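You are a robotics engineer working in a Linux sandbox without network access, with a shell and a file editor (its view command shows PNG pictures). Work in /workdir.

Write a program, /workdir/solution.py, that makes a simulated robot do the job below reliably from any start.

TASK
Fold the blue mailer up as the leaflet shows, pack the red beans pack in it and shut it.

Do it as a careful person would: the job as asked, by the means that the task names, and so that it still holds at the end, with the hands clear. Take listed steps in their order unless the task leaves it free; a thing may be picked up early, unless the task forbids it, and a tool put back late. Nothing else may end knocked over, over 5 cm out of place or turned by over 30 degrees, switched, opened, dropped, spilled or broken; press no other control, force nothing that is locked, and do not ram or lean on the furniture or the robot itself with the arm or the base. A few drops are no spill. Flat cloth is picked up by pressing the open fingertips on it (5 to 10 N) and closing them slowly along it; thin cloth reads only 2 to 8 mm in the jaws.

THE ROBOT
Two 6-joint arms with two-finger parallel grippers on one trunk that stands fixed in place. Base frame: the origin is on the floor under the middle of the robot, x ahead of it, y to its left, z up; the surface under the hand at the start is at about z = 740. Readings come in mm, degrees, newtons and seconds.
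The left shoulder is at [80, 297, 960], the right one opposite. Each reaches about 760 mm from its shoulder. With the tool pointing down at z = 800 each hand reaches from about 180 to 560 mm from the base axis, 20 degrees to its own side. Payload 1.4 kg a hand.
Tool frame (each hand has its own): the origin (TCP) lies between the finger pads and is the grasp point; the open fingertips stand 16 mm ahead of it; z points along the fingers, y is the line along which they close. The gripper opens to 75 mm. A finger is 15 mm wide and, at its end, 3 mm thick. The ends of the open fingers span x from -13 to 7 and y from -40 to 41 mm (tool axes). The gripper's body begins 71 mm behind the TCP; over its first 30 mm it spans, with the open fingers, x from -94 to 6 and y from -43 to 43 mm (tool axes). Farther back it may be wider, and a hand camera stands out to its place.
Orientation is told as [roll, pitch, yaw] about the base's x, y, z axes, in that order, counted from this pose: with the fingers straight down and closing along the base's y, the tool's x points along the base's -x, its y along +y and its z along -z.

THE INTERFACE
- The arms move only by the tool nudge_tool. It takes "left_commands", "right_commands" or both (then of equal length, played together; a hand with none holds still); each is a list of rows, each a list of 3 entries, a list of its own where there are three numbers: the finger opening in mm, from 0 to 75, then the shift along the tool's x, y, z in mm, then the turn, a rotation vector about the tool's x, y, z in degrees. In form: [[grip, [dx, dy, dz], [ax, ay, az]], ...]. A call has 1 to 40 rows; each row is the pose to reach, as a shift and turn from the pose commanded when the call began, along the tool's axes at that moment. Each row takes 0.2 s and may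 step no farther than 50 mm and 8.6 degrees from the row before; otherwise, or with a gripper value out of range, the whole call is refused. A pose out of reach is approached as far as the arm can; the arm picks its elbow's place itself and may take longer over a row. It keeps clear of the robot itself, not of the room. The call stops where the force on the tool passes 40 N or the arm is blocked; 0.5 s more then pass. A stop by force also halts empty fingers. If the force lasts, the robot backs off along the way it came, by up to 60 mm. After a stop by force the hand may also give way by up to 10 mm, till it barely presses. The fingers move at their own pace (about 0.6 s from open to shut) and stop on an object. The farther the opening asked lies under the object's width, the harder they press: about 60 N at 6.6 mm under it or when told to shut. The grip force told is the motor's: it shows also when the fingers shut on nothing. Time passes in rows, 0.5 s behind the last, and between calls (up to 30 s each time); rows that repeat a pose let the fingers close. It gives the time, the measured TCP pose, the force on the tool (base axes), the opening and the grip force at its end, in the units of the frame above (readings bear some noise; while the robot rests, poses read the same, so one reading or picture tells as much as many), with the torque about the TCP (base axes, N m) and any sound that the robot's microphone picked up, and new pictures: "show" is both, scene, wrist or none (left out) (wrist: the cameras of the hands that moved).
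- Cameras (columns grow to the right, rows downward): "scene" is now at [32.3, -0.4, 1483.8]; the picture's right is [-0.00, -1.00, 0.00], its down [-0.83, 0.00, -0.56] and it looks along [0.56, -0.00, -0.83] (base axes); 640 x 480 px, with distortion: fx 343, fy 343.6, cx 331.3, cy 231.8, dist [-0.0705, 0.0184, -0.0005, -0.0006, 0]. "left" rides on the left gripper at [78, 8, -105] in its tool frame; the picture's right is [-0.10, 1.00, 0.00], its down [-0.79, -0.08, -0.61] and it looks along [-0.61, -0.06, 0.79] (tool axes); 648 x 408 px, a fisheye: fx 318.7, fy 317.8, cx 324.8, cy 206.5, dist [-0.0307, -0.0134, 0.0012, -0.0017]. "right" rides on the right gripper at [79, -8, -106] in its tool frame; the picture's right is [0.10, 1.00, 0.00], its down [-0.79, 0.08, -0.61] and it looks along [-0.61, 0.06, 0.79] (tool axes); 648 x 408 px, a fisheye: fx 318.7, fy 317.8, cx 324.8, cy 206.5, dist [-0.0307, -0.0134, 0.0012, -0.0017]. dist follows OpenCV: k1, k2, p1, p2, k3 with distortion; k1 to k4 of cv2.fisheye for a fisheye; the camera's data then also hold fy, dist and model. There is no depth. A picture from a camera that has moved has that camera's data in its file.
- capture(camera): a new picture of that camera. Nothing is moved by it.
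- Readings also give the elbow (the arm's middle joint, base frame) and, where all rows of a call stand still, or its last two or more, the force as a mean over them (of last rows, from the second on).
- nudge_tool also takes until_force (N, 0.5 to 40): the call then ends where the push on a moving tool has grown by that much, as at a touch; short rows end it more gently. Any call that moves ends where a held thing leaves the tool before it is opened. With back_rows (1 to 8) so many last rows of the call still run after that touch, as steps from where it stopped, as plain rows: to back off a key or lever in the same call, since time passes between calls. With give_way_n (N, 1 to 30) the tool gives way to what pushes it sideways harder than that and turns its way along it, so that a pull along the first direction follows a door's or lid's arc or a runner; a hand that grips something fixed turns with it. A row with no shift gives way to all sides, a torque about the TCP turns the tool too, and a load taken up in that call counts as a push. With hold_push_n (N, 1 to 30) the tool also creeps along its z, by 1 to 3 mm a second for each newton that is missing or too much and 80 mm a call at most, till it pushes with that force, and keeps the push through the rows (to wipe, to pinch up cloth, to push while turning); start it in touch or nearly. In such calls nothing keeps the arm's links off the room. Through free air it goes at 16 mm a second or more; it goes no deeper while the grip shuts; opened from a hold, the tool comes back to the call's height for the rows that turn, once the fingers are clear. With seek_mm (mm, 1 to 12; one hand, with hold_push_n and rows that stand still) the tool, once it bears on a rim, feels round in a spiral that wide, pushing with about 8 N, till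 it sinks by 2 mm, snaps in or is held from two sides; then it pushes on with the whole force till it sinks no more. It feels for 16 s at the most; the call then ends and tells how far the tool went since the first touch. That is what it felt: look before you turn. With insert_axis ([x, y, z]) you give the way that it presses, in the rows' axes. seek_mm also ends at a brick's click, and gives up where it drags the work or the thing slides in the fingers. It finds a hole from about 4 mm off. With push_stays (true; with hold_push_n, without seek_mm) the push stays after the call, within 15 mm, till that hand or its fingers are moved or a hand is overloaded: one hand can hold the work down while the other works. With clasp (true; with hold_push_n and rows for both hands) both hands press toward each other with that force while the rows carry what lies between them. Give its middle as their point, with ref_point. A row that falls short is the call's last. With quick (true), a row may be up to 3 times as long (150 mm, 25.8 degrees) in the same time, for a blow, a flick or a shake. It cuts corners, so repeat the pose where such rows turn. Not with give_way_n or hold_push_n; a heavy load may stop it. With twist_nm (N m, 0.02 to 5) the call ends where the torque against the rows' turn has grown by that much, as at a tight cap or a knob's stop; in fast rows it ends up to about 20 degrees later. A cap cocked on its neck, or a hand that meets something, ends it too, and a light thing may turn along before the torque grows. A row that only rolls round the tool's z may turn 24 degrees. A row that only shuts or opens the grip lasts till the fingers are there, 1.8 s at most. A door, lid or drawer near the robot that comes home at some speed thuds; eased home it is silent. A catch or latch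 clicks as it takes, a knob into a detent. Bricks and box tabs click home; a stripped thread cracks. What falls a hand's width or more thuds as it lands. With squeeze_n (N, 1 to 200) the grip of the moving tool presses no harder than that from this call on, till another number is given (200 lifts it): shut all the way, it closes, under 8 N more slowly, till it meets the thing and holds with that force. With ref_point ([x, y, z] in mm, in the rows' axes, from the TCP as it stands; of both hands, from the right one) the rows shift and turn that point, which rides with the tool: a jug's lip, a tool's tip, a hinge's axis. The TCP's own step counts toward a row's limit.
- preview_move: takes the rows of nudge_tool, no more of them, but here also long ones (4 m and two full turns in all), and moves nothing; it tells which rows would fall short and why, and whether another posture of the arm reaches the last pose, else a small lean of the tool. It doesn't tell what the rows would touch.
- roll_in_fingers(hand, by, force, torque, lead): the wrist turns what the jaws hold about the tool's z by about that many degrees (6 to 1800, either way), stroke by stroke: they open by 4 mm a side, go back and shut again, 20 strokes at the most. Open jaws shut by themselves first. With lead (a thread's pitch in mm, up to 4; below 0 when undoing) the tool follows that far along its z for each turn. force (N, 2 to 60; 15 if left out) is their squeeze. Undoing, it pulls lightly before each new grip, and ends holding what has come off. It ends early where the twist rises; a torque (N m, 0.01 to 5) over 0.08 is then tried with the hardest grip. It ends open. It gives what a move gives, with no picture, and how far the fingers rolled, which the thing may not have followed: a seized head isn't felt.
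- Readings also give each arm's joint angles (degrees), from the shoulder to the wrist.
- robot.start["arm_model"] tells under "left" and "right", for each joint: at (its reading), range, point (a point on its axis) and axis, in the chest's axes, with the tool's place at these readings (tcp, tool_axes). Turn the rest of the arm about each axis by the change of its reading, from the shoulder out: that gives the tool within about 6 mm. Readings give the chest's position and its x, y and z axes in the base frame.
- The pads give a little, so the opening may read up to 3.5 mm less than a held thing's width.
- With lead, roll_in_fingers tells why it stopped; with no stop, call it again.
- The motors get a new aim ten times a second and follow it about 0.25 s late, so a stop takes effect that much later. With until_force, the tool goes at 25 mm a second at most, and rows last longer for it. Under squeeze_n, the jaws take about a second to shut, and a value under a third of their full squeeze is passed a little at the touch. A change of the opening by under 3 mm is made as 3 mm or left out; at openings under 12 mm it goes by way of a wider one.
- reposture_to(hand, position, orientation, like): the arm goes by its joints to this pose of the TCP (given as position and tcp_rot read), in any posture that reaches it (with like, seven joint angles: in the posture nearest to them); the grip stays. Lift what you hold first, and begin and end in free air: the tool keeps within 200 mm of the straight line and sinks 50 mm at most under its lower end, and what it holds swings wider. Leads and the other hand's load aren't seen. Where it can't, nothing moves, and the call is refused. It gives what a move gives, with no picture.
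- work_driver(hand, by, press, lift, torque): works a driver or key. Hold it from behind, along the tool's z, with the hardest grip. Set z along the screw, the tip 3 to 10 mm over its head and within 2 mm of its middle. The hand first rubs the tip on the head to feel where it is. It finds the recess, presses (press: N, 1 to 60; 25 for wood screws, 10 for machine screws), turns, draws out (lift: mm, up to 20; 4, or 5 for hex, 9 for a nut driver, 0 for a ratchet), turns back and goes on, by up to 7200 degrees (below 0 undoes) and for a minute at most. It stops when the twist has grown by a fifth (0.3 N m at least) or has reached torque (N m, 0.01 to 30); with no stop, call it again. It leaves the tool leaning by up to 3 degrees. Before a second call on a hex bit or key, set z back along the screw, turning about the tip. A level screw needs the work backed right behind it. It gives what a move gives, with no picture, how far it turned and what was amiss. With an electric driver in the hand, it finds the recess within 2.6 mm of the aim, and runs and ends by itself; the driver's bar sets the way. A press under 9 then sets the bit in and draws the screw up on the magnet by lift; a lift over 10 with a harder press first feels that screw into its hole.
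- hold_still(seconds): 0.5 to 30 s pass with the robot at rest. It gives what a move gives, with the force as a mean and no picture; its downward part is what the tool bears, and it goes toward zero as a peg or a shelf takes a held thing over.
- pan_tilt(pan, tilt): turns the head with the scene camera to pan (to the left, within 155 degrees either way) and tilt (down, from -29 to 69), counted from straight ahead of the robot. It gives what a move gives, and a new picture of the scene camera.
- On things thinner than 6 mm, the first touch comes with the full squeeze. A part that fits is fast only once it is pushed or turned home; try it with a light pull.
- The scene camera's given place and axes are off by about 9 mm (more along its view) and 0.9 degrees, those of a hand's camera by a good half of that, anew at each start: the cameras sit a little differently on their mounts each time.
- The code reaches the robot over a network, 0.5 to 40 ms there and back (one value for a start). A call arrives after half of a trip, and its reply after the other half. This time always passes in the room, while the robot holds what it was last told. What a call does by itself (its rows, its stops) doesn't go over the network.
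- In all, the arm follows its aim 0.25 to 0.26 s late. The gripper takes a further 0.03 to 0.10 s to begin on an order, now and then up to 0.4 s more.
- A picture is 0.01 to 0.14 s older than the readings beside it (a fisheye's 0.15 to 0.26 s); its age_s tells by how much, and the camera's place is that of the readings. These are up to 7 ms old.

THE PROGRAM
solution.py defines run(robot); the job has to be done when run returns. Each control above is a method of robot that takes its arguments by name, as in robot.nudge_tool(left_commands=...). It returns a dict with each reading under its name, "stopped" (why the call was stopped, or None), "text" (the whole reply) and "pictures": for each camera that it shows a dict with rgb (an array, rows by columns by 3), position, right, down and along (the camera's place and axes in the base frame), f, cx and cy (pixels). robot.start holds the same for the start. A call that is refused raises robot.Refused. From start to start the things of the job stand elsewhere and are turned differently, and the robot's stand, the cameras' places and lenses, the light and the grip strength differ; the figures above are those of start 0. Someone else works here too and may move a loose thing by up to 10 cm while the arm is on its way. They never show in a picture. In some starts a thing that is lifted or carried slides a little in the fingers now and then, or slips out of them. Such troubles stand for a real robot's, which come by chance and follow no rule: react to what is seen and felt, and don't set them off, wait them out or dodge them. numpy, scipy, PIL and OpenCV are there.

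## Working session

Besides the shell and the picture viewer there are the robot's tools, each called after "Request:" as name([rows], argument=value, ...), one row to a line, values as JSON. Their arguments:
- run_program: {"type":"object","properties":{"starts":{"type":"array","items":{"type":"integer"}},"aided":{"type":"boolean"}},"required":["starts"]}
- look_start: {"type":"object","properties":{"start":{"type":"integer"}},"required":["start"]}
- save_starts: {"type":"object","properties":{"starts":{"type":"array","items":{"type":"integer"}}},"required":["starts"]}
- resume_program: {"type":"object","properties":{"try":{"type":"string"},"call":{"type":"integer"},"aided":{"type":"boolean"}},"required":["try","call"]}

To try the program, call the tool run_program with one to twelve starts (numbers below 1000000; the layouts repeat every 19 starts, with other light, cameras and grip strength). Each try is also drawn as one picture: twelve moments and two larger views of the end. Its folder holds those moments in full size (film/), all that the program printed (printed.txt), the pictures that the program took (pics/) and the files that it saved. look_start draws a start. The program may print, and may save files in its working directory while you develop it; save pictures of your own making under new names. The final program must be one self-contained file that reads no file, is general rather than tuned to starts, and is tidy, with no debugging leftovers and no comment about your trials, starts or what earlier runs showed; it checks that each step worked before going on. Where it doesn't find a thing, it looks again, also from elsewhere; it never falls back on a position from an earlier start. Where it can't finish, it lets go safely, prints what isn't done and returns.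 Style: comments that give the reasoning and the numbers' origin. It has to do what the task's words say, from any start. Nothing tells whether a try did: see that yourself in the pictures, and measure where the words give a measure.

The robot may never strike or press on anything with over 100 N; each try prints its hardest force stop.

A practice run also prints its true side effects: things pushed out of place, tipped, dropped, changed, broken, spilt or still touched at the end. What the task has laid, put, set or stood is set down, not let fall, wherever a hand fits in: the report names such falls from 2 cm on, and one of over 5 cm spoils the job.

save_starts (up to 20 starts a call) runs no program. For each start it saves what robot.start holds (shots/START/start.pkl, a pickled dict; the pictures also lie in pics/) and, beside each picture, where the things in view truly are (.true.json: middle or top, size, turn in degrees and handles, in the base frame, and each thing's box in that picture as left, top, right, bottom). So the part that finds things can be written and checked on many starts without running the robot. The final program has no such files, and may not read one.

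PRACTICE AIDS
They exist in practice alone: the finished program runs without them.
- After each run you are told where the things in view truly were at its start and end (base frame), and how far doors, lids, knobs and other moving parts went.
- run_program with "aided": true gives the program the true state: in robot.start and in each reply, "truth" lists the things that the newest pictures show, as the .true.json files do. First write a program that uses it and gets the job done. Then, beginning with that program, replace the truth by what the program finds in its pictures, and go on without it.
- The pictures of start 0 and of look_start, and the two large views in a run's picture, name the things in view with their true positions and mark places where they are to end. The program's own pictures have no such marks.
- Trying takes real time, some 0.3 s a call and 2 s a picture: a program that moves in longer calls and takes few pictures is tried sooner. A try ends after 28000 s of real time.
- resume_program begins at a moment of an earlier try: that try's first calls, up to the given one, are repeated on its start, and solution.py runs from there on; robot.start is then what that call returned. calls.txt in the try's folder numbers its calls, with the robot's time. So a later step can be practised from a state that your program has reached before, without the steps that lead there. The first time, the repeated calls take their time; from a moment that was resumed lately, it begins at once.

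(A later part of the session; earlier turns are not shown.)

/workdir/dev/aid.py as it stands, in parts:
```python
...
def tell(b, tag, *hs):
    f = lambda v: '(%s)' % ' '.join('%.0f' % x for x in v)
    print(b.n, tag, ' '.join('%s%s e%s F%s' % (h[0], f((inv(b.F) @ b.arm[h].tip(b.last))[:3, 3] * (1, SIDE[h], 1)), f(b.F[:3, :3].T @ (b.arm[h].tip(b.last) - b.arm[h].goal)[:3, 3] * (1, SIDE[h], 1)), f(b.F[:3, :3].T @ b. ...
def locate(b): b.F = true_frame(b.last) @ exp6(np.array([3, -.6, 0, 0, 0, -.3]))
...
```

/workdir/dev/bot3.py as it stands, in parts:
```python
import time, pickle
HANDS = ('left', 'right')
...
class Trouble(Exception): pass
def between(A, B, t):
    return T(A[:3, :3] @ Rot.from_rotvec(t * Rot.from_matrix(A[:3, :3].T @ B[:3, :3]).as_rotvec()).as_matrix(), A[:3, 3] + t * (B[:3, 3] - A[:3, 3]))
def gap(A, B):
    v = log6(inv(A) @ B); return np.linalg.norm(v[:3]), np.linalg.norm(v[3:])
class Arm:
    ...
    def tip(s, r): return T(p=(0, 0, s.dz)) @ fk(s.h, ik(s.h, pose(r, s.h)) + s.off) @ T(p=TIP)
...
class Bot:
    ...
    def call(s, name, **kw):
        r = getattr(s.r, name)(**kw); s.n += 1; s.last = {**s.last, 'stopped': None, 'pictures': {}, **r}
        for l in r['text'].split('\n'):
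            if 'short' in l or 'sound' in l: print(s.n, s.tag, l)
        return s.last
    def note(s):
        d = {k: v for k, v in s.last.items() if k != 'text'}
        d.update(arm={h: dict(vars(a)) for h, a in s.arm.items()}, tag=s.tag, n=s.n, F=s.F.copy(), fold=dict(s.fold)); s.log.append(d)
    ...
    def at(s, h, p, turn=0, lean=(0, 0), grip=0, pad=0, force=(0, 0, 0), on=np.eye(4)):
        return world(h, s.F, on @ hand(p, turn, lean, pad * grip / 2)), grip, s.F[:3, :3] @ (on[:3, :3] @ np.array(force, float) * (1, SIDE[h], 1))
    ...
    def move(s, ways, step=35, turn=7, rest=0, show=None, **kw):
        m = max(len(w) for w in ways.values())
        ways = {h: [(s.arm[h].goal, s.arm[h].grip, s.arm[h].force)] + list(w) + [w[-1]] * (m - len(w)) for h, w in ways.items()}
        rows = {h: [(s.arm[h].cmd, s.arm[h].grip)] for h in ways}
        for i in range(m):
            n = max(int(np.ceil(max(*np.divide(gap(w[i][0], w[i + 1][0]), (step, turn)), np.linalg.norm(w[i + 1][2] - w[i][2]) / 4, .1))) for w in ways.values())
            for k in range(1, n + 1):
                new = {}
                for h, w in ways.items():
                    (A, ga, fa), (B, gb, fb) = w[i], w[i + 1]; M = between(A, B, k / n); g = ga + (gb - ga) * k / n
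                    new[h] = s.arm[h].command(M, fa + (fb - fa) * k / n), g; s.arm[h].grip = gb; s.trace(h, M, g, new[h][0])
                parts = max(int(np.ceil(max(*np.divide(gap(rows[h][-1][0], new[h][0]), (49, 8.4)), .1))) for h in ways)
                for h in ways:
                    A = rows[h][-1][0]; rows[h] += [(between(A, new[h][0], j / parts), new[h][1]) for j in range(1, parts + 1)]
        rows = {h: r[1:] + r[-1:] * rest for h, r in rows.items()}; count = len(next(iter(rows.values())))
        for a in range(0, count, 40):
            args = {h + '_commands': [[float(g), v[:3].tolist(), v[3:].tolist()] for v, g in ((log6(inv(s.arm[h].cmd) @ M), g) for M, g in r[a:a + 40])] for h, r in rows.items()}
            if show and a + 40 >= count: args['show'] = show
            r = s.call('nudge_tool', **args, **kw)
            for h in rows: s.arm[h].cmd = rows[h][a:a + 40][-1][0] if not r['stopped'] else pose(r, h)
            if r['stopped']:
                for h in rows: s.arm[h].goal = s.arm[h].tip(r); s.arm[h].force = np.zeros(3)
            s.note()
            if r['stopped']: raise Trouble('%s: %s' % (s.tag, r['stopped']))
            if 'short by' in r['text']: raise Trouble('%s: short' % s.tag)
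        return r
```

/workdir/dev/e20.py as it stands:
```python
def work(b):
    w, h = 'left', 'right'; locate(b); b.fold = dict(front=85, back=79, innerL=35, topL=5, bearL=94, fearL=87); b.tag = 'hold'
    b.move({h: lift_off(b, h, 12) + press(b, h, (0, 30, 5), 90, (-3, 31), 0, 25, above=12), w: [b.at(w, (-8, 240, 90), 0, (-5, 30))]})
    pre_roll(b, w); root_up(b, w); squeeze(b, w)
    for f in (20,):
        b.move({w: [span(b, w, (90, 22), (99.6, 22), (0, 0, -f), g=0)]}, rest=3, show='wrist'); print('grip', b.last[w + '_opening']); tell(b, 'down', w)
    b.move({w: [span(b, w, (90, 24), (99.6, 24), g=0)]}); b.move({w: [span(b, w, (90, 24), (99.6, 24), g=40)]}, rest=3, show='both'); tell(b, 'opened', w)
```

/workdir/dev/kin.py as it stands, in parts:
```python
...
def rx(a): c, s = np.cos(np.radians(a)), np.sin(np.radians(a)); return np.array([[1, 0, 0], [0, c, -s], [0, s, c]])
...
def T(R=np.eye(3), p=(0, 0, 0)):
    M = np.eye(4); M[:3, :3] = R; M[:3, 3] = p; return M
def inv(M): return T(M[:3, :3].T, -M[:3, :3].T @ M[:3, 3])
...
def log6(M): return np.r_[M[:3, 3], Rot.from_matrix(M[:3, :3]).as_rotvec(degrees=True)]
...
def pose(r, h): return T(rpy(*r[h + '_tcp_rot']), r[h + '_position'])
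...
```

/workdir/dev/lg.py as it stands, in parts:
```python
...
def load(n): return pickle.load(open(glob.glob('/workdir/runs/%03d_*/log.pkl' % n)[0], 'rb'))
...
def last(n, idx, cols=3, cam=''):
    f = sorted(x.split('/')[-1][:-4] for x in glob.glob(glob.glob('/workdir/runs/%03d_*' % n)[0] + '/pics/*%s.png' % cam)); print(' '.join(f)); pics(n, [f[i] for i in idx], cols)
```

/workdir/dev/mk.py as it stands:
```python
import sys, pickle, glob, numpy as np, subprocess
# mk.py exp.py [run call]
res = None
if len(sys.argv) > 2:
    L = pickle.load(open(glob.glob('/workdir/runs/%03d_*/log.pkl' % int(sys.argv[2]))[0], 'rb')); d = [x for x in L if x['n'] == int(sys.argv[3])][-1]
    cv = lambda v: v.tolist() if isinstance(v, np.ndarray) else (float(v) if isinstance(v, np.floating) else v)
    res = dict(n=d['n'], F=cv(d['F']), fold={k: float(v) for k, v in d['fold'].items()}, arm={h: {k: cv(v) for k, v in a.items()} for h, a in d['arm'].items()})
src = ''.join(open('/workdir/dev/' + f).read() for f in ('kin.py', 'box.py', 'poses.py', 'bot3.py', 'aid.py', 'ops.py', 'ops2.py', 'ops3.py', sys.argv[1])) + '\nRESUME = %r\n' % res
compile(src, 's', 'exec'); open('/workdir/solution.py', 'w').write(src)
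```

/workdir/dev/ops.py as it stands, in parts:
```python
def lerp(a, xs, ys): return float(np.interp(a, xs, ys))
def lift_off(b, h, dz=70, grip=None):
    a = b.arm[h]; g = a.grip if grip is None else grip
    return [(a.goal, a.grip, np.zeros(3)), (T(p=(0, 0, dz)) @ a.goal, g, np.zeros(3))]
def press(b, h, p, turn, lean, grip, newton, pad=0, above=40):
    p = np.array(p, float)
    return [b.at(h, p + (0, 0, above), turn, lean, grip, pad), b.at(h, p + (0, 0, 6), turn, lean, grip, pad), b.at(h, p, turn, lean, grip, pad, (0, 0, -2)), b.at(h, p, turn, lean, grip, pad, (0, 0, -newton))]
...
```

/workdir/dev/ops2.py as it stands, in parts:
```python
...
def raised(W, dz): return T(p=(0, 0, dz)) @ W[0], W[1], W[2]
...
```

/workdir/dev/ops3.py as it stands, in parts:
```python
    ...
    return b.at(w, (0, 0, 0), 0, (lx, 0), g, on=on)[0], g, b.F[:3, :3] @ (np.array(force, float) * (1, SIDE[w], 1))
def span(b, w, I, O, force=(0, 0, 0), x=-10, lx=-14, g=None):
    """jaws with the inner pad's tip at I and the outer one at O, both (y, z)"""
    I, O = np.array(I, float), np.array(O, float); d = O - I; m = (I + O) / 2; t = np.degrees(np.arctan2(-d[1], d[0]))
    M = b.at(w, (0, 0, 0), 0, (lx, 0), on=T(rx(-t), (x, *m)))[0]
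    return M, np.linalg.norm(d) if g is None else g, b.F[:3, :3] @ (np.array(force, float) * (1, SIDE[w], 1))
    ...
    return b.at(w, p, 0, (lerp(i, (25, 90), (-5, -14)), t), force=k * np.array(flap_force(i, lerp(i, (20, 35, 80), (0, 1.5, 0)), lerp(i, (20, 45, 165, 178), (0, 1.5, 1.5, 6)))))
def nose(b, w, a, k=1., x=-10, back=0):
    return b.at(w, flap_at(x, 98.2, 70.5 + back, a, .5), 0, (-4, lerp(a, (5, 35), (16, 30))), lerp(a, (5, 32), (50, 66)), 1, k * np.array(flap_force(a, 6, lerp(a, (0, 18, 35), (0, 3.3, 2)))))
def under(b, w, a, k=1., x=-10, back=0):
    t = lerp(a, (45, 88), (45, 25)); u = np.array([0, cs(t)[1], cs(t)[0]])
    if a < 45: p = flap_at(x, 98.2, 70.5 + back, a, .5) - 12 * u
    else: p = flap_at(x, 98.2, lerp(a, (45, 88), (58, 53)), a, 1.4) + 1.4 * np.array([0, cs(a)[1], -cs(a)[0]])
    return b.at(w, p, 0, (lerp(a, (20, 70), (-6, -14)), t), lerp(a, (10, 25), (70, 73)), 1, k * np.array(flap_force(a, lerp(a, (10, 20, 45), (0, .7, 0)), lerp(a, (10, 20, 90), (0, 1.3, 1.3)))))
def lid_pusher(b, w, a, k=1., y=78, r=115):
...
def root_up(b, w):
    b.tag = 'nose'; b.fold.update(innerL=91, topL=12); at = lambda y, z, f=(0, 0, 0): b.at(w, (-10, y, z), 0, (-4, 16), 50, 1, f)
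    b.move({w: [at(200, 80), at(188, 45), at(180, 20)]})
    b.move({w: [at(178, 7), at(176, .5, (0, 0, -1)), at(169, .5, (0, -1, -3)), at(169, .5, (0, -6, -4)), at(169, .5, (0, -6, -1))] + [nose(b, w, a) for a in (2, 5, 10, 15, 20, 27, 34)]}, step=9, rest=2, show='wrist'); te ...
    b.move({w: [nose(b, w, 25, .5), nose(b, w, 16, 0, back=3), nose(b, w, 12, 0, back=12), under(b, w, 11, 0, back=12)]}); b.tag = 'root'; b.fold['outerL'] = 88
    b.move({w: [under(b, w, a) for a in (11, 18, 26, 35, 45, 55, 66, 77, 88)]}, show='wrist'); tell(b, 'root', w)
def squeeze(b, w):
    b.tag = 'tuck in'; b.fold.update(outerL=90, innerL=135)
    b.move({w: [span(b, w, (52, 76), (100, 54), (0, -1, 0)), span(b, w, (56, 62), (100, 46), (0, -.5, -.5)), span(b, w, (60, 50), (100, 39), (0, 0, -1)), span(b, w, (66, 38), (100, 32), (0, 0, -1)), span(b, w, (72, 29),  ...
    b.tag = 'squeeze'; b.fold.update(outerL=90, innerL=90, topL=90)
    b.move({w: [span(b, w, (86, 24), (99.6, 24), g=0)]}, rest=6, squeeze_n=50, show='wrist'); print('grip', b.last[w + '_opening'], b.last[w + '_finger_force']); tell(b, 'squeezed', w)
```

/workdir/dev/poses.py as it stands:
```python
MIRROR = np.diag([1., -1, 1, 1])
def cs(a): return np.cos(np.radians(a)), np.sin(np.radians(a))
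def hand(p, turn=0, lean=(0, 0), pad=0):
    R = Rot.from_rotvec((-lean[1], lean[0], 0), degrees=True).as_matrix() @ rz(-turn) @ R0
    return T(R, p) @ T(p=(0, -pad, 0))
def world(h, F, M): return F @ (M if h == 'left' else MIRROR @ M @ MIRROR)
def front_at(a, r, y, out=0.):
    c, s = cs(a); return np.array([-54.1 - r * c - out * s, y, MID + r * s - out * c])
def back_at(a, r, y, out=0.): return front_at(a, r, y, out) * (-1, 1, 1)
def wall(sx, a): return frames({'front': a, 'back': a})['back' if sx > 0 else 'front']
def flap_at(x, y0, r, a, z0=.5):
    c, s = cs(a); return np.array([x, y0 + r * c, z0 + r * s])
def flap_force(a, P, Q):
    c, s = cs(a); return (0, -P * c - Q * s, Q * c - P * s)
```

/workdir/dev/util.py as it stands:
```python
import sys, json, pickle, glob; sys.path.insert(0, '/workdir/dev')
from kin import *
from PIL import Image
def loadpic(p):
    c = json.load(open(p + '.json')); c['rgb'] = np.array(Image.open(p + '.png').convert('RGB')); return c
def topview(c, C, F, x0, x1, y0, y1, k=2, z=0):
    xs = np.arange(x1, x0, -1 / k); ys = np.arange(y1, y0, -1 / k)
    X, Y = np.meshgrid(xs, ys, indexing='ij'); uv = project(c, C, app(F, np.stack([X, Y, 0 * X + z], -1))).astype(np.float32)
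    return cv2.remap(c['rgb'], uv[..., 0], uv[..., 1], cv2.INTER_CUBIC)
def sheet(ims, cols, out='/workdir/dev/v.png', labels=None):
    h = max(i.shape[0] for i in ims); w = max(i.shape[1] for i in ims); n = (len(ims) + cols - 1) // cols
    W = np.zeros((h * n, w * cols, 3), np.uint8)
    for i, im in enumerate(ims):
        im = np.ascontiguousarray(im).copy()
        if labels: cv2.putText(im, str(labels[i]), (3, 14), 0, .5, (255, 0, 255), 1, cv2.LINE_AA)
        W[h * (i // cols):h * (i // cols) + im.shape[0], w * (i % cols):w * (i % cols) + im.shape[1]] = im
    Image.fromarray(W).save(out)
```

```bash
cd /workdir/dev
python3 - <<'E'
s = open('ops3.py').read()
s = s.replace("x=-10, lx=-14, g=None", "x=-16, lx=-19, g=None")
s = s.replace("def nose(b, w, a, k=1., x=-10, back=0)", "def nose(b, w, a, k=1., x=-18, back=0)").replace("0, (-4, lerp(a, (5, 35), (16, 30))), lerp(a, (5, 32), (50, 66))", "-8, (lerp(a, (5, 30), (-9, -17)), lerp(a, (5, 35), (16, 26))), lerp(a, (2, 28), (40, 66))")
s = s.replace("def under(b, w, a, k=1., x=-10, back=0)", "def under(b, w, a, k=1., x=-16, back=0)").replace("return b.at(w, p, 0, (lerp(a, (20, 70), (-6, -14)), t), lerp(a, (10, 25), (70, 73)), 1,", "g = lerp(a, (10, 25), (70, 73)); M = b.at(w, (0, 0, 0), 0, (-19, 0), g, 1, on=T(rx(-t), p))[0]\n    return M, g, b.at(w, p, 0, (0, 0), 0, 1,").replace("lerp(a, (10, 20, 90), (0, 1.3, 1.3)))))", "lerp(a, (10, 20, 90), (0, 1.3, 1.3)))))[2]")
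s = s.replace("b.at(w, (-10, y, z), 0, (-4, 16), 50, 1, f)", "b.at(w, (-18, y, z + .9), -8, (-9, 16), 40, 1, f)")
s = s.replace("b.move({w: [span(b, w, (52, 76), (100, 54), (0, -1, 0)), span(b, w, (56, 62)", "b.move({w: [span(b, w, (54, 80), (100, 55), (0, -1, 0))]}, rest=2)\n    b.move({w: [span(b, w, (56, 62)").replace("(72, 29), (100, 27), (0, -.5, 0))]}, step=20", "(72, 29), (100, 27), (0, -.5, 0))]}, step=7")
open('ops3.py', 'w').write(s)
s = open('e20.py').read()
a = s.index("    b.move({h: lift_off"); z = s.index("root_up")
open('e20.py', 'w').write(s[:a].replace('back=79', 'back=85') + '    ' + s[z:])
E
python3 mk.py e20.py 47 77 && python3 dry.py
```

```text
grip 75.0 0.1
grip 75.0
real 0
sim time 20
nose l n21 J29: base/wingL -8@14, fing/innerL -5@7, tip/innerL -3@20, tip/topL -1@12, plate/wingL -1@13, base/innerL 0@7, tip/fearL 3@18
back l n7 J26: fing/innerL -7@2, base/wingL -5@1, tip/innerL -2@4, tip/topL 1@1, plate/wingL 2@1, tip/fearL 3@0, cam/beam 7@6
root l n9 J24: tip/outerL -1@8, tip/innerL 1@2, tip/topL 1@2, tip/fearL 2@8, cam/beam 7@0, tip/other 17@8, fing/other 17@8
tuck in l n9 J28: tip/innerL -2@8, tip/outerL -0@0, tip/fearL 0@0, fing/outerL 2@8, fing/fearL 3@8, fing/topL 3@8, tip/topL 3@8
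squeeze l n12 J36: cam/beam -14@5, fing/outerL -7@0, fing/topL -7@0, fing/fearL -6@0, fing/innerL -5@5, tip/outerL -5@8, tip/innerL -5@5
```

```bash
cd /workdir/dev && sed -i 's/k=1., x=-18, back=0/k=1., x=-30, back=0/; s/(-18, y, z + .9)/(-30, y, z + .9)/' ops3.py && python3 - <<'E'
s = open('e20.py').read()
s = s.replace("    root_up", """    drag = lambda x, f, z=0: b.at(h, (x, 20, 4 + z), 90, (-3, 31), force=f)
    b.move({h: lift_off(b, h, 12) + press(b, h, (0, 20, 4), 90, (-3, 31), 0, 7, above=12)})
    b.move({h: [drag(0, (3, 0, -7)), drag(52, (3, 0, -7))]}, step=15, rest=1); b.move({h: [drag(52, (0, 0, 0)), drag(52, (0, 0, 0), 12)]}, show='wrist'); tell(b, 'dragged', h)
    if 'DRY' in globals(): b.F = b.F @ T(p=(52, 0, 0))
    else: locate(b)
    b.move({h: press(b, h, (0, 34, 5), 90, (-3, 31), 0, 25, above=12)})
    root_up""")
open('e20.py', 'w').write(s)
E
python3 mk.py e20.py 47 77 && python3 dry.py
```

```text
grip 75.0 0.1
grip 75.0
real 0
sim time 28
hold r n30 J60: j5/tuck -27@20, plate/lid -15@16, base/lid -13@17, base/back -12@17, motor/lid -11@17, j5/lid -11@17, fing/back -7@17
nose l n21 J38: fing/innerL -5@7, tip/innerL -3@20, tip/topL -1@12, base/innerL -0@7, base/wingL 0@13, plate/wingL 1@13, tip/fearL 2@18
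back l n7 J38: fing/innerL -7@2, tip/innerL -2@4, tip/topL 1@1, base/wingL 3@2, tip/fearL 4@0
root l n9 J37: tip/outerL -1@8, tip/innerL 1@2, tip/topL 1@2, tip/fearL 2@8, tip/other 21@8, fing/other 21@8
tuck in l n9 J40: tip/innerL -2@8, tip/outerL -0@0, tip/fearL 0@0, fing/outerL 2@8, fing/fearL 3@8, fing/topL 3@8, tip/topL 3@8
squeeze l n12 J47: fing/outerL -7@0, fing/topL -7@0, fing/fearL -6@0, fing/innerL -5@5, tip/outerL -5@8, tip/innerL -5@5, tip/fearL -5@3
```

Request:
resume_program(try="047_start18", call=77, aided=true)

```text
start 18: the program ran to its end; ended at 202 s after 11 calls; force stops 0; side effects: kit box is still touched; kit box left side is still touched; kit box left inner is still touched; picture: runs/048_start18/film.png
truly, at the start (base frame, mm): blue mailer middle [321.0, 96.0, 741.0], turned -74.0 degrees; red beans pack middle [412.0, -306.0, 758.0], turned -111.0 degrees; blue mailer inside top [325.0, 97.0, 743.0], turned -74.0 degrees; carrying knob middle [332.0, -491.0, 755.0], turned -90.0 degrees; blue mailer left outer wall middle [287.0, 221.0, 741.0], turned to -0.0 degrees (shut 90.0, open 0.0); toothpick cup middle [352.0, -571.0, 774.0], turned -90.0 degrees; blue mailer front wall middle [239.0, 73.0, 741.0], turned to 0.0 degrees (shut 90.0, open 0.0); blue mailer left front ear middle [209.0, 188.0, 741.0], turned to -0.0 degrees (shut 90.0, open 0.0); blue mailer back wall middle [404.0, 119.0, 741.0], turned to -0.0 degrees (shut 90.0, open 0.0); blue mailer left back ear middle [371.0, 233.0, 741.0], turned to 0.0 degrees (shut 90.0, open 0.0); blue mailer left wall top middle [277.0, 255.0, 741.0], turned to 0.0 degrees (shut 90.0, open 0.0); cayenne shaker middle [422.0, -501.0, 774.0], turned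 -90.0 degrees; blue mailer left inner wall middle [268.0, 288.0, 741.0], turned to 0.0 degrees (shut 90.0, open 0.0); blue mailer right outer wall middle [356.0, -29.0, 741.0], turned to -0.0 degrees (shut 90.0, open 0.0); blue mailer lid middle [485.0, 141.0, 741.0], turned to -0.0 degrees (shut 90.0, open 0.0); blue mailer left lid wing middle [455.0, 247.0, 741.0], turned to 0.0 degrees (shut 90.0, open 0.0)
truly, at the end (base frame, mm): blue mailer middle [359.0, 72.0, 741.0], turned -88.0 degrees; red beans pack middle [412.0, -306.0, 758.0], turned -111.0 degrees; blue mailer inside top [363.0, 72.0, 743.0], turned -88.0 degrees; blue mailer left inner wall middle [357.0, 152.0, 783.0], turned to 125.5 degrees (shut 90.0, open 0.0); blue mailer left front ear middle [323.0, 166.0, 774.0], turned to 89.9 degrees (shut 90.0, open 0.0); blue mailer left outer wall middle [357.0, 170.0, 773.0], turned to 90.3 degrees (shut 90.0, open 0.0); blue mailer left wall top middle [357.0, 168.0, 808.0], turned to 25.3 degrees (shut 90.0, open 0.0); blue mailer left back ear middle [395.0, 168.0, 777.0], turned to 89.9 degrees (shut 90.0, open 0.0); blue mailer front wall middle [302.0, 70.0, 773.0], turned to 84.2 degrees (shut 90.0, open 0.0); blue mailer back wall middle [421.0, 74.0, 772.0], turned to 75.6 degrees (shut 90.0, open 0.0); blue mailer right outer wall middle [363.0, -58.0, 742.0], turned to 0.0 degrees (shut 90.0, open 0.0); blue mailer right front ear middle [305.0, -48.0, 771.0], turned to -1.3 degrees (shut 90.0, open 0.0); blue mailer right back ear middle [424.0, -45.0, 771.0], turned to -0.9 degrees (shut 90.0, open 0.0); blue mailer right wall top middle [364.0, -93.0, 742.0], turned to 0.1 degrees (shut 90.0, open 0.0); blue mailer left lid wing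 middle [439.0, 184.0, 854.0], turned to 1.2 degrees (shut 90.0, open 0.0); blue mailer lid middle [442.0, 74.0, 853.0], turned to -0.5 degrees (shut 90.0, open 0.0)
truly, parts that move: blue mailer left outer wall turns from 90 (shut) to 0 (open) degrees: -0 at the start, -0 to 90.3 on the way, 90.3 at the end; blue mailer front wall turns from 90 (shut) to 0 (open) degrees: 0 at the start, 0 to 84.9 on the way, 84.2 at the end; blue mailer left front ear turns from 90 (shut) to 0 (open) degrees: -0 at the start, -0 to 89.9 on the way, 89.9 at the end; blue mailer back wall turns from 90 (shut) to 0 (open) degrees: -0 at the start, -0 to 79.3 on the way, 75.6 at the end; blue mailer left back ear turns from 90 (shut) to 0 (open) degrees: 0 at the start, 0 to 93.9 on the way, 89.9 at the end; blue mailer left wall top turns from 90 (shut) to 0 (open) degrees: 0 at the start, 0 to 25.8 on the way, 25.3 at the end; blue mailer left inner wall turns from 90 (shut) to 0 (open) degrees: 0 at the start, 0 to 154.2 on the way, 125.5 at the end; blue mailer right outer wall turns from 90 (shut) to 0 (open) degrees: -0 at the start, -0 to -0 on the way, 0 at the end
80 dragged r(47 22 10) e(-5 2 -6) F(-2 2 -2) | M(359 72 741)1 t0 bw=76 fw=85 lbe=94 lfe=87 liw=87 lwt=11 rfe=-1 rlw=1 
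83 lifted l(-31 128 53) e(-3 1 -2) F(2 5 1) | llw=1 low=31 lwt=12 
85 root l(-16 69 69) e(-0 1 -1) F(-4 3 0) | lfe=90 low=90 lwt=11 
TROUBLE tuck in: stopped in row 9 (left hand): the held thing left the tool; the commanded pose is now the measured one
88 end l(-16 88 32) e(0 0 0) F(1 -0 0) r(-6 37 6) e(-6 3 1) F(1 2 7) | M(359 72 741)2 t0 lbe=90 liw=126 lwt=25 
real 49
```

```bash
cd /workdir/dev && python3 - <<'E'
s = open('bot3.py').read()
a = s.index("        rows = {h: r[1:]")
s = s[:a] + '''        rows = {h: r[1:] + r[-1:] * rest for h, r in rows.items()}
        while any(rows.values()):
            parts = max(int(np.ceil(max(*np.divide(gap(s.arm[h].cmd, r[0][0]), (49, 8.4)), .1))) for h, r in rows.items())
            rows = {h: [(between(s.arm[h].cmd, r[0][0], j / parts), r[0][1]) for j in range(1, parts)] + r for h, r in rows.items()}
            args = {h + '_commands': [[float(g), v[:3].tolist(), v[3:].tolist()] for v, g in ((log6(inv(s.arm[h].cmd) @ M), g) for M, g in r[:40])] for h, r in rows.items()}
            done = min(40, len(next(iter(rows.values()))))
            if show and done < 40: args['show'] = show
            r = s.call('nudge_tool', **args, **kw); why = r['stopped']
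            for h in rows: s.arm[h].cmd = rows[h][done - 1][0] if not why else pose(r, h)
            if why and 'left the tool' in why:
                print(s.n, s.tag, why[:60]); done = max(int(re.search(r'row (\\d+)', why)[1]) - 1, len(next(iter(rows.values()))) > 1 and 1 or 0); why = None
                for h in HANDS:
                    if h not in rows and gap(s.arm[h].cmd, pose(r, h))[0] > 0: pass
            if why:
                for h in rows: s.arm[h].goal = s.arm[h].tip(r); s.arm[h].force = np.zeros(3)
            s.note()
            if why: raise Trouble('%s: %s' % (s.tag, why))
            if 'short by' in r['text']: raise Trouble('%s: short' % s.tag)
            rows = {h: r[done:] for h, r in rows.items()}
        return r
'''
s = s.replace('import time, pickle', 'import time, pickle, re')
open('bot3.py', 'w').write(s)
E
python3 - <<'E'
import sys; sys.path.insert(0, '/workdir/dev')
from lg import *
L = load(48)
for d in L[-4:]:
    print(d['n'], d['stopped'], d['left_opening'], d['left_finger_force'], d['right_position'], d['right_ft_force'], d['arm']['right']['cmd'][:3, 3])
E
tail -3 ../runs/048_start18/calls.txt; ls ../runs/048_start18
```

```text
85 None 70.7 0.6 [348.4, 24.2, 750.7] [-0.8, -0.7, 26.9] [283.9 -58.  682.8]
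86 None 52.1 0.3 [348.3, 24.2, 750.7] [-0.2, -0.8, 28.5] [283.9 -58.  682.8]
87 stopped in row 9 (left hand): the held thing left the tool; the commanded pose is now the measured one 27.0 5.6 [355.2, 30.7, 760.2] [0.6, -1.8, 7.1] [283.9 -58.  682.8]
88 None 27.0 5.6 [355.2, 30.7, 760.2] [0.6, -1.8, 7.1] [283.9 -58.  682.8]
86 199.6 s nudge_tool
87 202.4 s nudge_tool
88 202.4 s capture
calls.txt
film
film.png
log.pkl
pics
printed.txt
solution.py
```

```bash
cd /workdir/dev && python3 - <<'E'
s = open('bot3.py').read()
a = s.index("            for h in rows: s.arm[h].cmd = rows[h][done - 1][0] if")
s = s[:a] + '''            for h in rows: s.arm[h].cmd = rows[h][done - 1][0]
            lost = why and 'left the tool' in why
            if lost:
                print(s.n, s.tag, why[:60]); done = max(int(re.search(r'row (\\d+)', why)[1]) - 1, 0); count = len(next(iter(rows.values())))
                rows = {h: rows.get(h, [(a.cmd, a.grip)] * count) for h, a in s.arm.items()}
            if why:
                for h, a in s.arm.items():
                    a.cmd = pose(r, h)
                    if not lost: a.goal = a.tip(r); a.force = np.zeros(3)
            s.note()
            if why and not lost: raise Trouble('%s: %s' % (s.tag, why))
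            if 'short by' in r['text']: raise Trouble('%s: short' % s.tag)
            rows = {h: r[done:] for h, r in rows.items()}
        return r
'''
open('bot3.py', 'w').write(s)
E
cat > e21.py <<'E'
def work(b):
    w, h = 'left', 'right'; locate(b); b.fold = dict(front=85, back=76, innerL=125, topL=25, outerL=90, bearL=90, fearL=90); b.tag = 'hold'
    for a in b.arm.values(): a.cmd = pose(b.last, a.h); a.goal = a.tip(b.last); a.force = np.zeros(3)
    b.move({w: [span(b, w, (78, 30), (100, 29), g=24)]}, squeeze_n=50)
    b.move({h: [raised((b.arm[h].goal, 0, np.zeros(3)), 30), b.at(h, (-5, 120, 70), 90, (-3, 31)), b.at(h, (10, 200, 90), 45, (0, 35)), b.at(h, (60, 215, 110), 0, (0, 40)), b.at(h, (125, 170, 100), 0, (12, 45))]}); b.tag = 'push'; b.fold['back'] = 88
    P = lambda a, k: b.at(h, back_at(a, 100, 70, 7), 0, (12, 45), force=(-k, 0, 0))
    b.move({h: [P(62, 0), P(75, .3), P(83, .8), P(90, 1.3)]}, rest=2, show='wrist'); tell(b, 'pushed', h, w)
    b.tag = 'squeeze'
    b.move({w: [span(b, w, (86, 24), (99.6, 24), g=0)]}, rest=8, squeeze_n=50, show='wrist'); print('grip', b.last[w + '_opening'], b.last[w + '_finger_force']); tell(b, 'squeezed', w)
    for f in (20,):
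        b.move({w: [span(b, w, (90, 22), (99.6, 22), (0, 0, -f), g=0)]}, rest=3, show='wrist'); print('grip', b.last[w + '_opening']); tell(b, 'down', w)
    b.move({w: [span(b, w, (90, 24), (99.6, 24), g=0)]}); b.move({w: [span(b, w, (90, 24), (99.6, 24), g=40)]}, rest=3, show='both'); tell(b, 'opened', w)
E
python3 mk.py e21.py 48 88 && python3 dry.py | grep -E "^(hold|push)"
```

```text
hold l n7 J18: tip/innerL -3@6, tip/outerL -1@5, tip/topL -0@5, fing/innerL 2@6, fing/outerL 2@6, tip/fearL 3@5, fing/topL 3@6
```

```bash
cd /workdir/dev && python3 dry.py | head; sed -i "s/    for a in b.arm.values(): a.cmd = pose/    for a in b.arm.values() if 'DRY' not in globals() else (): a.cmd = pose/" e21.py && python3 mk.py e21.py 48 88 && python3 dry.py | grep -E "^(hold|push|TROU)"
```

```text
TROUBLE out of reach right [ 262.5 -467.5 1015.5] [-33.6   7.   85.1  87.9  90.2 -34. ]
real 0
sim time 2
hold l n7 J18: tip/innerL -3@6, tip/outerL -1@5, tip/topL -0@5, fing/innerL 2@6, fing/outerL 2@6, tip/fearL 3@5, fing/topL 3@6
hold l n1 J43: tip/innerL -3@0, tip/outerL 1@0, fing/innerL 2@0, fing/outerL 2@0, fing/topL 3@0, tip/topL 3@0, tip/fearL 5@0
hold r n27 J7: 
push r n6 J14: tip/lid -3@5, tip/wingR -1@5, fing/wingR 0@5, fing/lid 0@5, base/wingR 4@5
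```

```bash
cd /workdir/dev && sed -i 's/(12, 45)/(5, 45)/g' e21.py && python3 mk.py e21.py 48 88 && python3 dry.py | grep -E "^(hold r|push|TROU)"
```

```text
hold r n27 J26: 
push r n6 J33: tip/lid -3@5, tip/wingR -2@5, fing/wingR -2@5, fing/lid -2@5, base/wingR -1@5, plate/wingR 1@5
```

Request:
resume_program(try="048_start18", call=88, aided=true)

```text
start 18: the program ran to its end; ended at 221 s after 9 calls; force stops 0; side effects: kit box lid is still touched; kit box left inner is still touched; picture: runs/049_start18/film.png
truly, at the start (base frame, mm): blue mailer middle [321.0, 96.0, 741.0], turned -74.0 degrees; red beans pack middle [412.0, -306.0, 758.0], turned -111.0 degrees; blue mailer inside top [325.0, 97.0, 743.0], turned -74.0 degrees; carrying knob middle [332.0, -491.0, 755.0], turned -90.0 degrees; blue mailer left outer wall middle [287.0, 221.0, 741.0], turned to -0.0 degrees (shut 90.0, open 0.0); toothpick cup middle [352.0, -571.0, 774.0], turned -90.0 degrees; blue mailer front wall middle [239.0, 73.0, 741.0], turned to 0.0 degrees (shut 90.0, open 0.0); blue mailer left front ear middle [209.0, 188.0, 741.0], turned to -0.0 degrees (shut 90.0, open 0.0); blue mailer back wall middle [404.0, 119.0, 741.0], turned to -0.0 degrees (shut 90.0, open 0.0); blue mailer left back ear middle [371.0, 233.0, 741.0], turned to 0.0 degrees (shut 90.0, open 0.0); blue mailer left wall top middle [277.0, 255.0, 741.0], turned to 0.0 degrees (shut 90.0, open 0.0); cayenne shaker middle [422.0, -501.0, 774.0], turned -90.0 degrees; blue mailer left inner wall middle [268.0, 288.0, 741.0], turned to 0.0 degrees (shut 90.0, open 0.0); blue mailer right outer wall middle [356.0, -29.0, 741.0], turned to -0.0 degrees (shut 90.0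, open 0.0); blue mailer lid middle [485.0, 141.0, 741.0], turned to -0.0 degrees (shut 90.0, open 0.0); blue mailer left lid wing middle [455.0, 247.0, 741.0], turned to 0.0 degrees (shut 90.0, open 0.0)
truly, at the end (base frame, mm): blue mailer middle [349.0, 75.0, 741.0], turned -95.0 degrees; red beans pack middle [412.0, -306.0, 758.0], turned -111.0 degrees; blue mailer inside top [353.0, 74.0, 743.0], turned -95.0 degrees; blue mailer left front ear middle [324.0, 173.0, 774.0], turned to 89.3 degrees (shut 90.0, open 0.0); blue mailer left inner wall middle [356.0, 153.0, 784.0], turned to 110.8 degrees (shut 90.0, open 0.0); blue mailer left outer wall middle [358.0, 173.0, 773.0], turned to 88.7 degrees (shut 90.0, open 0.0); blue mailer left wall top middle [358.0, 172.0, 807.0], turned to 36.6 degrees (shut 90.0, open 0.0); blue mailer right lid wing middle [413.0, -42.0, 855.0], turned to 1.3 degrees (shut 90.0, open 0.0); blue mailer left back ear middle [393.0, 166.0, 776.0], turned to 89.2 degrees (shut 90.0, open 0.0); blue mailer lid middle [423.0, 68.0, 855.0], turned to 1.5 degrees (shut 90.0, open 0.0); blue mailer right back ear middle [398.0, -49.0, 771.0], turned to -0.9 degrees (shut 90.0, open 0.0); blue mailer front wall middle [292.0, 80.0, 773.0], turned to 84.2 degrees (shut 90.0, open 0.0); blue mailer back wall middle [409.0, 69.0, 773.0], turned to 79.1 degrees (shut 90.0, open 0.0); blue mailer tuck flap middle [437.0, 67.0, 934.0], turned to -1.2 degrees (shut 90.0, open 0.0); blue mailer left lid wing middle [432.0, 178.0, 855.0], turned to 1.2 degrees (shut 90.0, open 0.0); blue mailer right outer wall middle [337.0, -55.0, 741.0], turned to 0.0 degrees (shut 90.0, open 0.0)
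truly, parts that move: blue mailer left outer wall turns from 90 (shut) to 0 (open) degrees: -0 at the start, -0 to 90.5 on the way, 88.7 at the end; blue mailer front wall turns from 90 (shut) to 0 (open) degrees: 0 at the start, 0 to 84.9 on the way, 84.2 at the end; blue mailer left front ear turns from 90 (shut) to 0 (open) degrees: -0 at the start, -0 to 90 on the way, 89.3 at the end; blue mailer back wall turns from 90 (shut) to 0 (open) degrees: -0 at the start, -0 to 79.3 on the way, 79.1 at the end; blue mailer left back ear turns from 90 (shut) to 0 (open) degrees: 0 at the start, 0 to 93.9 on the way, 89.2 at the end; blue mailer left wall top turns from 90 (shut) to 0 (open) degrees: 0 at the start, 0 to 57 on the way, 36.6 at the end; blue mailer left inner wall turns from 90 (shut) to 0 (open) degrees: 0 at the start, 0 to 154.2 on the way, 110.8 at the end; blue mailer right outer wall turns from 90 (shut) to 0 (open) degrees: -0 at the start, -0 to -0 on the way, 0 at the end
89 hold stopped in row 1 (left hand): the held thing left the tool; 
90 hold stopped in row 1 (left hand): the held thing left the tool; 
93 pushed r(58 74 98) e(-3 4 -3) F(4 1 -1) l(-15 88 31) e(1 -1 2) F(-1 1 3) | M(348 68 743)-5 t1 bw=77 fw=84 lbe=90 lfe=90 liw=124 llw=1 low=90 lwt=31 l=3 rlw=1 tf=-1 
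grip 9.9 40.3
94 squeezed l(-16 93 30) e(-0 0 6) F(-1 2 9) | M(350 67 742)-3 t0 lwt=53 l=5 
grip 8.4
95 down l(-21 98 25) e(-5 3 3) F(0 -1 28) | M(352 68 742)-2 t0 bw=78 liw=122 lwt=57 
97 opened l(-14 94 29) e(2 -0 5) F(0 -1 2) | M(349 75 741)-5 t0 liw=111 low=89 lwt=37 l=2 
real 58
```

```bash
cd /workdir/dev
cat lay.py | head -40; python3 lay.py 2>/dev/null | head -24; cat e8.py e12.py | head -60
```

```text
from util import *
exec(open('vis.py').read())
ims=[]
for s in range(19):
    p='/workdir/shots/%d/pics/000_scene'%s
    c=loadpic(p); d=json.load(open(p+'.true.json'))
    d=d if isinstance(d,list) else d['things']
    t={x['name']:x for x in d}
    k=.3
    im=topview(c,campose(c),T(p=(0,0,740)),50,900,-600,700,k)
    im=np.ascontiguousarray(im)
    px=lambda x,y:(int((700-y)*k),int((900-x)*k))
    for sy in (300,-300): cv2.circle(im,px(60,sy),int(500*k),(255,0,255),1)
    cv2.line(im,px(50,0),px(900,0),(0,255,0),1)
    m=t['blue mailer']; q=t['red beans pack']
    print(s,m['centre'][:2],m['yaw']+90,q['centre'][:2],q['yaw'],q['size'],m['size'])
    ims.append(im)
sheet(ims,4,labels=list(range(19)))
0 [393.0, 253.0] 8.0 [492.0, -127.0] -146.0 [145.0, 56.0, 36.0] [196.0, 108.0, 3.0]
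1 [235.0, 17.0] -5.0 [430.0, -180.0] -151.0 [145.0, 56.0, 36.0] [196.0, 108.0, 3.0]
2 [304.0, 165.0] 12.0 [460.0, -93.0] -95.0 [145.0, 56.0, 36.0] [196.0, 108.0, 3.0]
3 [418.0, 151.0] -1.0 [624.0, -118.0] -4.0 [145.0, 56.0, 36.0] [196.0, 108.0, 3.0]
4 [366.0, 226.0] -16.0 [355.0, -133.0] 52.0 [145.0, 56.0, 36.0] [196.0, 108.0, 3.0]
5 [416.0, 208.0] 31.0 [451.0, -107.0] 145.0 [145.0, 56.0, 36.0] [196.0, 108.0, 3.0]
6 [401.0, 187.0] 30.0 [488.0, -203.0] -96.0 [145.0, 56.0, 36.0] [196.0, 108.0, 3.0]
7 [409.0, 271.0] 15.0 [489.0, -102.0] 51.0 [145.0, 56.0, 36.0] [196.0, 108.0, 3.0]
8 [355.0, 300.0] 18.0 [558.0, -67.0] -8.0 [145.0, 56.0, 36.0] [196.0, 108.0, 3.0]
9 [250.0, 99.0] 4.0 [463.0, -103.0] 135.0 [145.0, 56.0, 36.0] [196.0, 108.0, 3.0]
10 [285.0, 150.0] 7.0 [431.0, -176.0] 60.0 [145.0, 56.0, 36.0] [196.0, 108.0, 3.0]
11 [293.0, 136.0] 10.0 [453.0, -151.0] -135.0 [145.0, 56.0, 36.0] [196.0, 108.0, 3.0]
12 [370.0, 148.0] -27.0 [538.0, -183.0] -120.0 [145.0, 56.0, 36.0] [196.0, 108.0, 3.0]
13 [281.0, 134.0] 5.0 [411.0, -143.0] 114.0 [145.0, 56.0, 36.0] [196.0, 108.0, 3.0]
14 [374.0, 299.0] 30.0 [482.0, -130.0] 19.0 [145.0, 56.0, 36.0] [196.0, 108.0, 3.0]
15 [471.0, 140.0] 16.0 [515.0, -162.0] -169.0 [145.0, 56.0, 36.0] [196.0, 108.0, 3.0]
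16 [404.0, 290.0] -26.0 [386.0, -95.0] 2.0 [145.0, 56.0, 36.0] [196.0, 108.0, 3.0]
17 [364.0, 163.0] -9.0 [421.0, -106.0] -126.0 [145.0, 56.0, 36.0] [196.0, 108.0, 3.0]
18 [321.0, 96.0] 16.0 [412.0, -306.0] -111.0 [145.0, 56.0, 36.0] [196.0, 108.0, 3.0]
def work(b):
    w, h = 'left', 'right'; b.tag = 'f0'; b.fold = dict(front=65); locate(b)
    ear = lambda e, a, f=0: b.at(w, app(wall(-1, a), flap_at(-54 - 25, 94.8, 40, e, 3)), 90, (8, 28), 0, 0, (-f, 0, 0))
    b.move({w: lift_off(b, w, 40) + [b.at(w, (-30, 140, 90), 90, (8, 28))]}); b.move({w: [ear(40, 65)]})
    for e, a, f in ((10, 63, 1), (0, 61, 1), (-10, 60, 2), (-20, 58, 2), (-30, 56, 2)):
        b.move({w: [ear(e, a, f)]}, rest=3, show='wrist'); tell(b, 'ear', w); print(things(b.last)['left front ear']['now'])
    b.move({w: [ear(40, 65)]}, show='wrist'); tell(b, 'free', w)
def work(b):
    tilt_floor(b); front_up(b)
```

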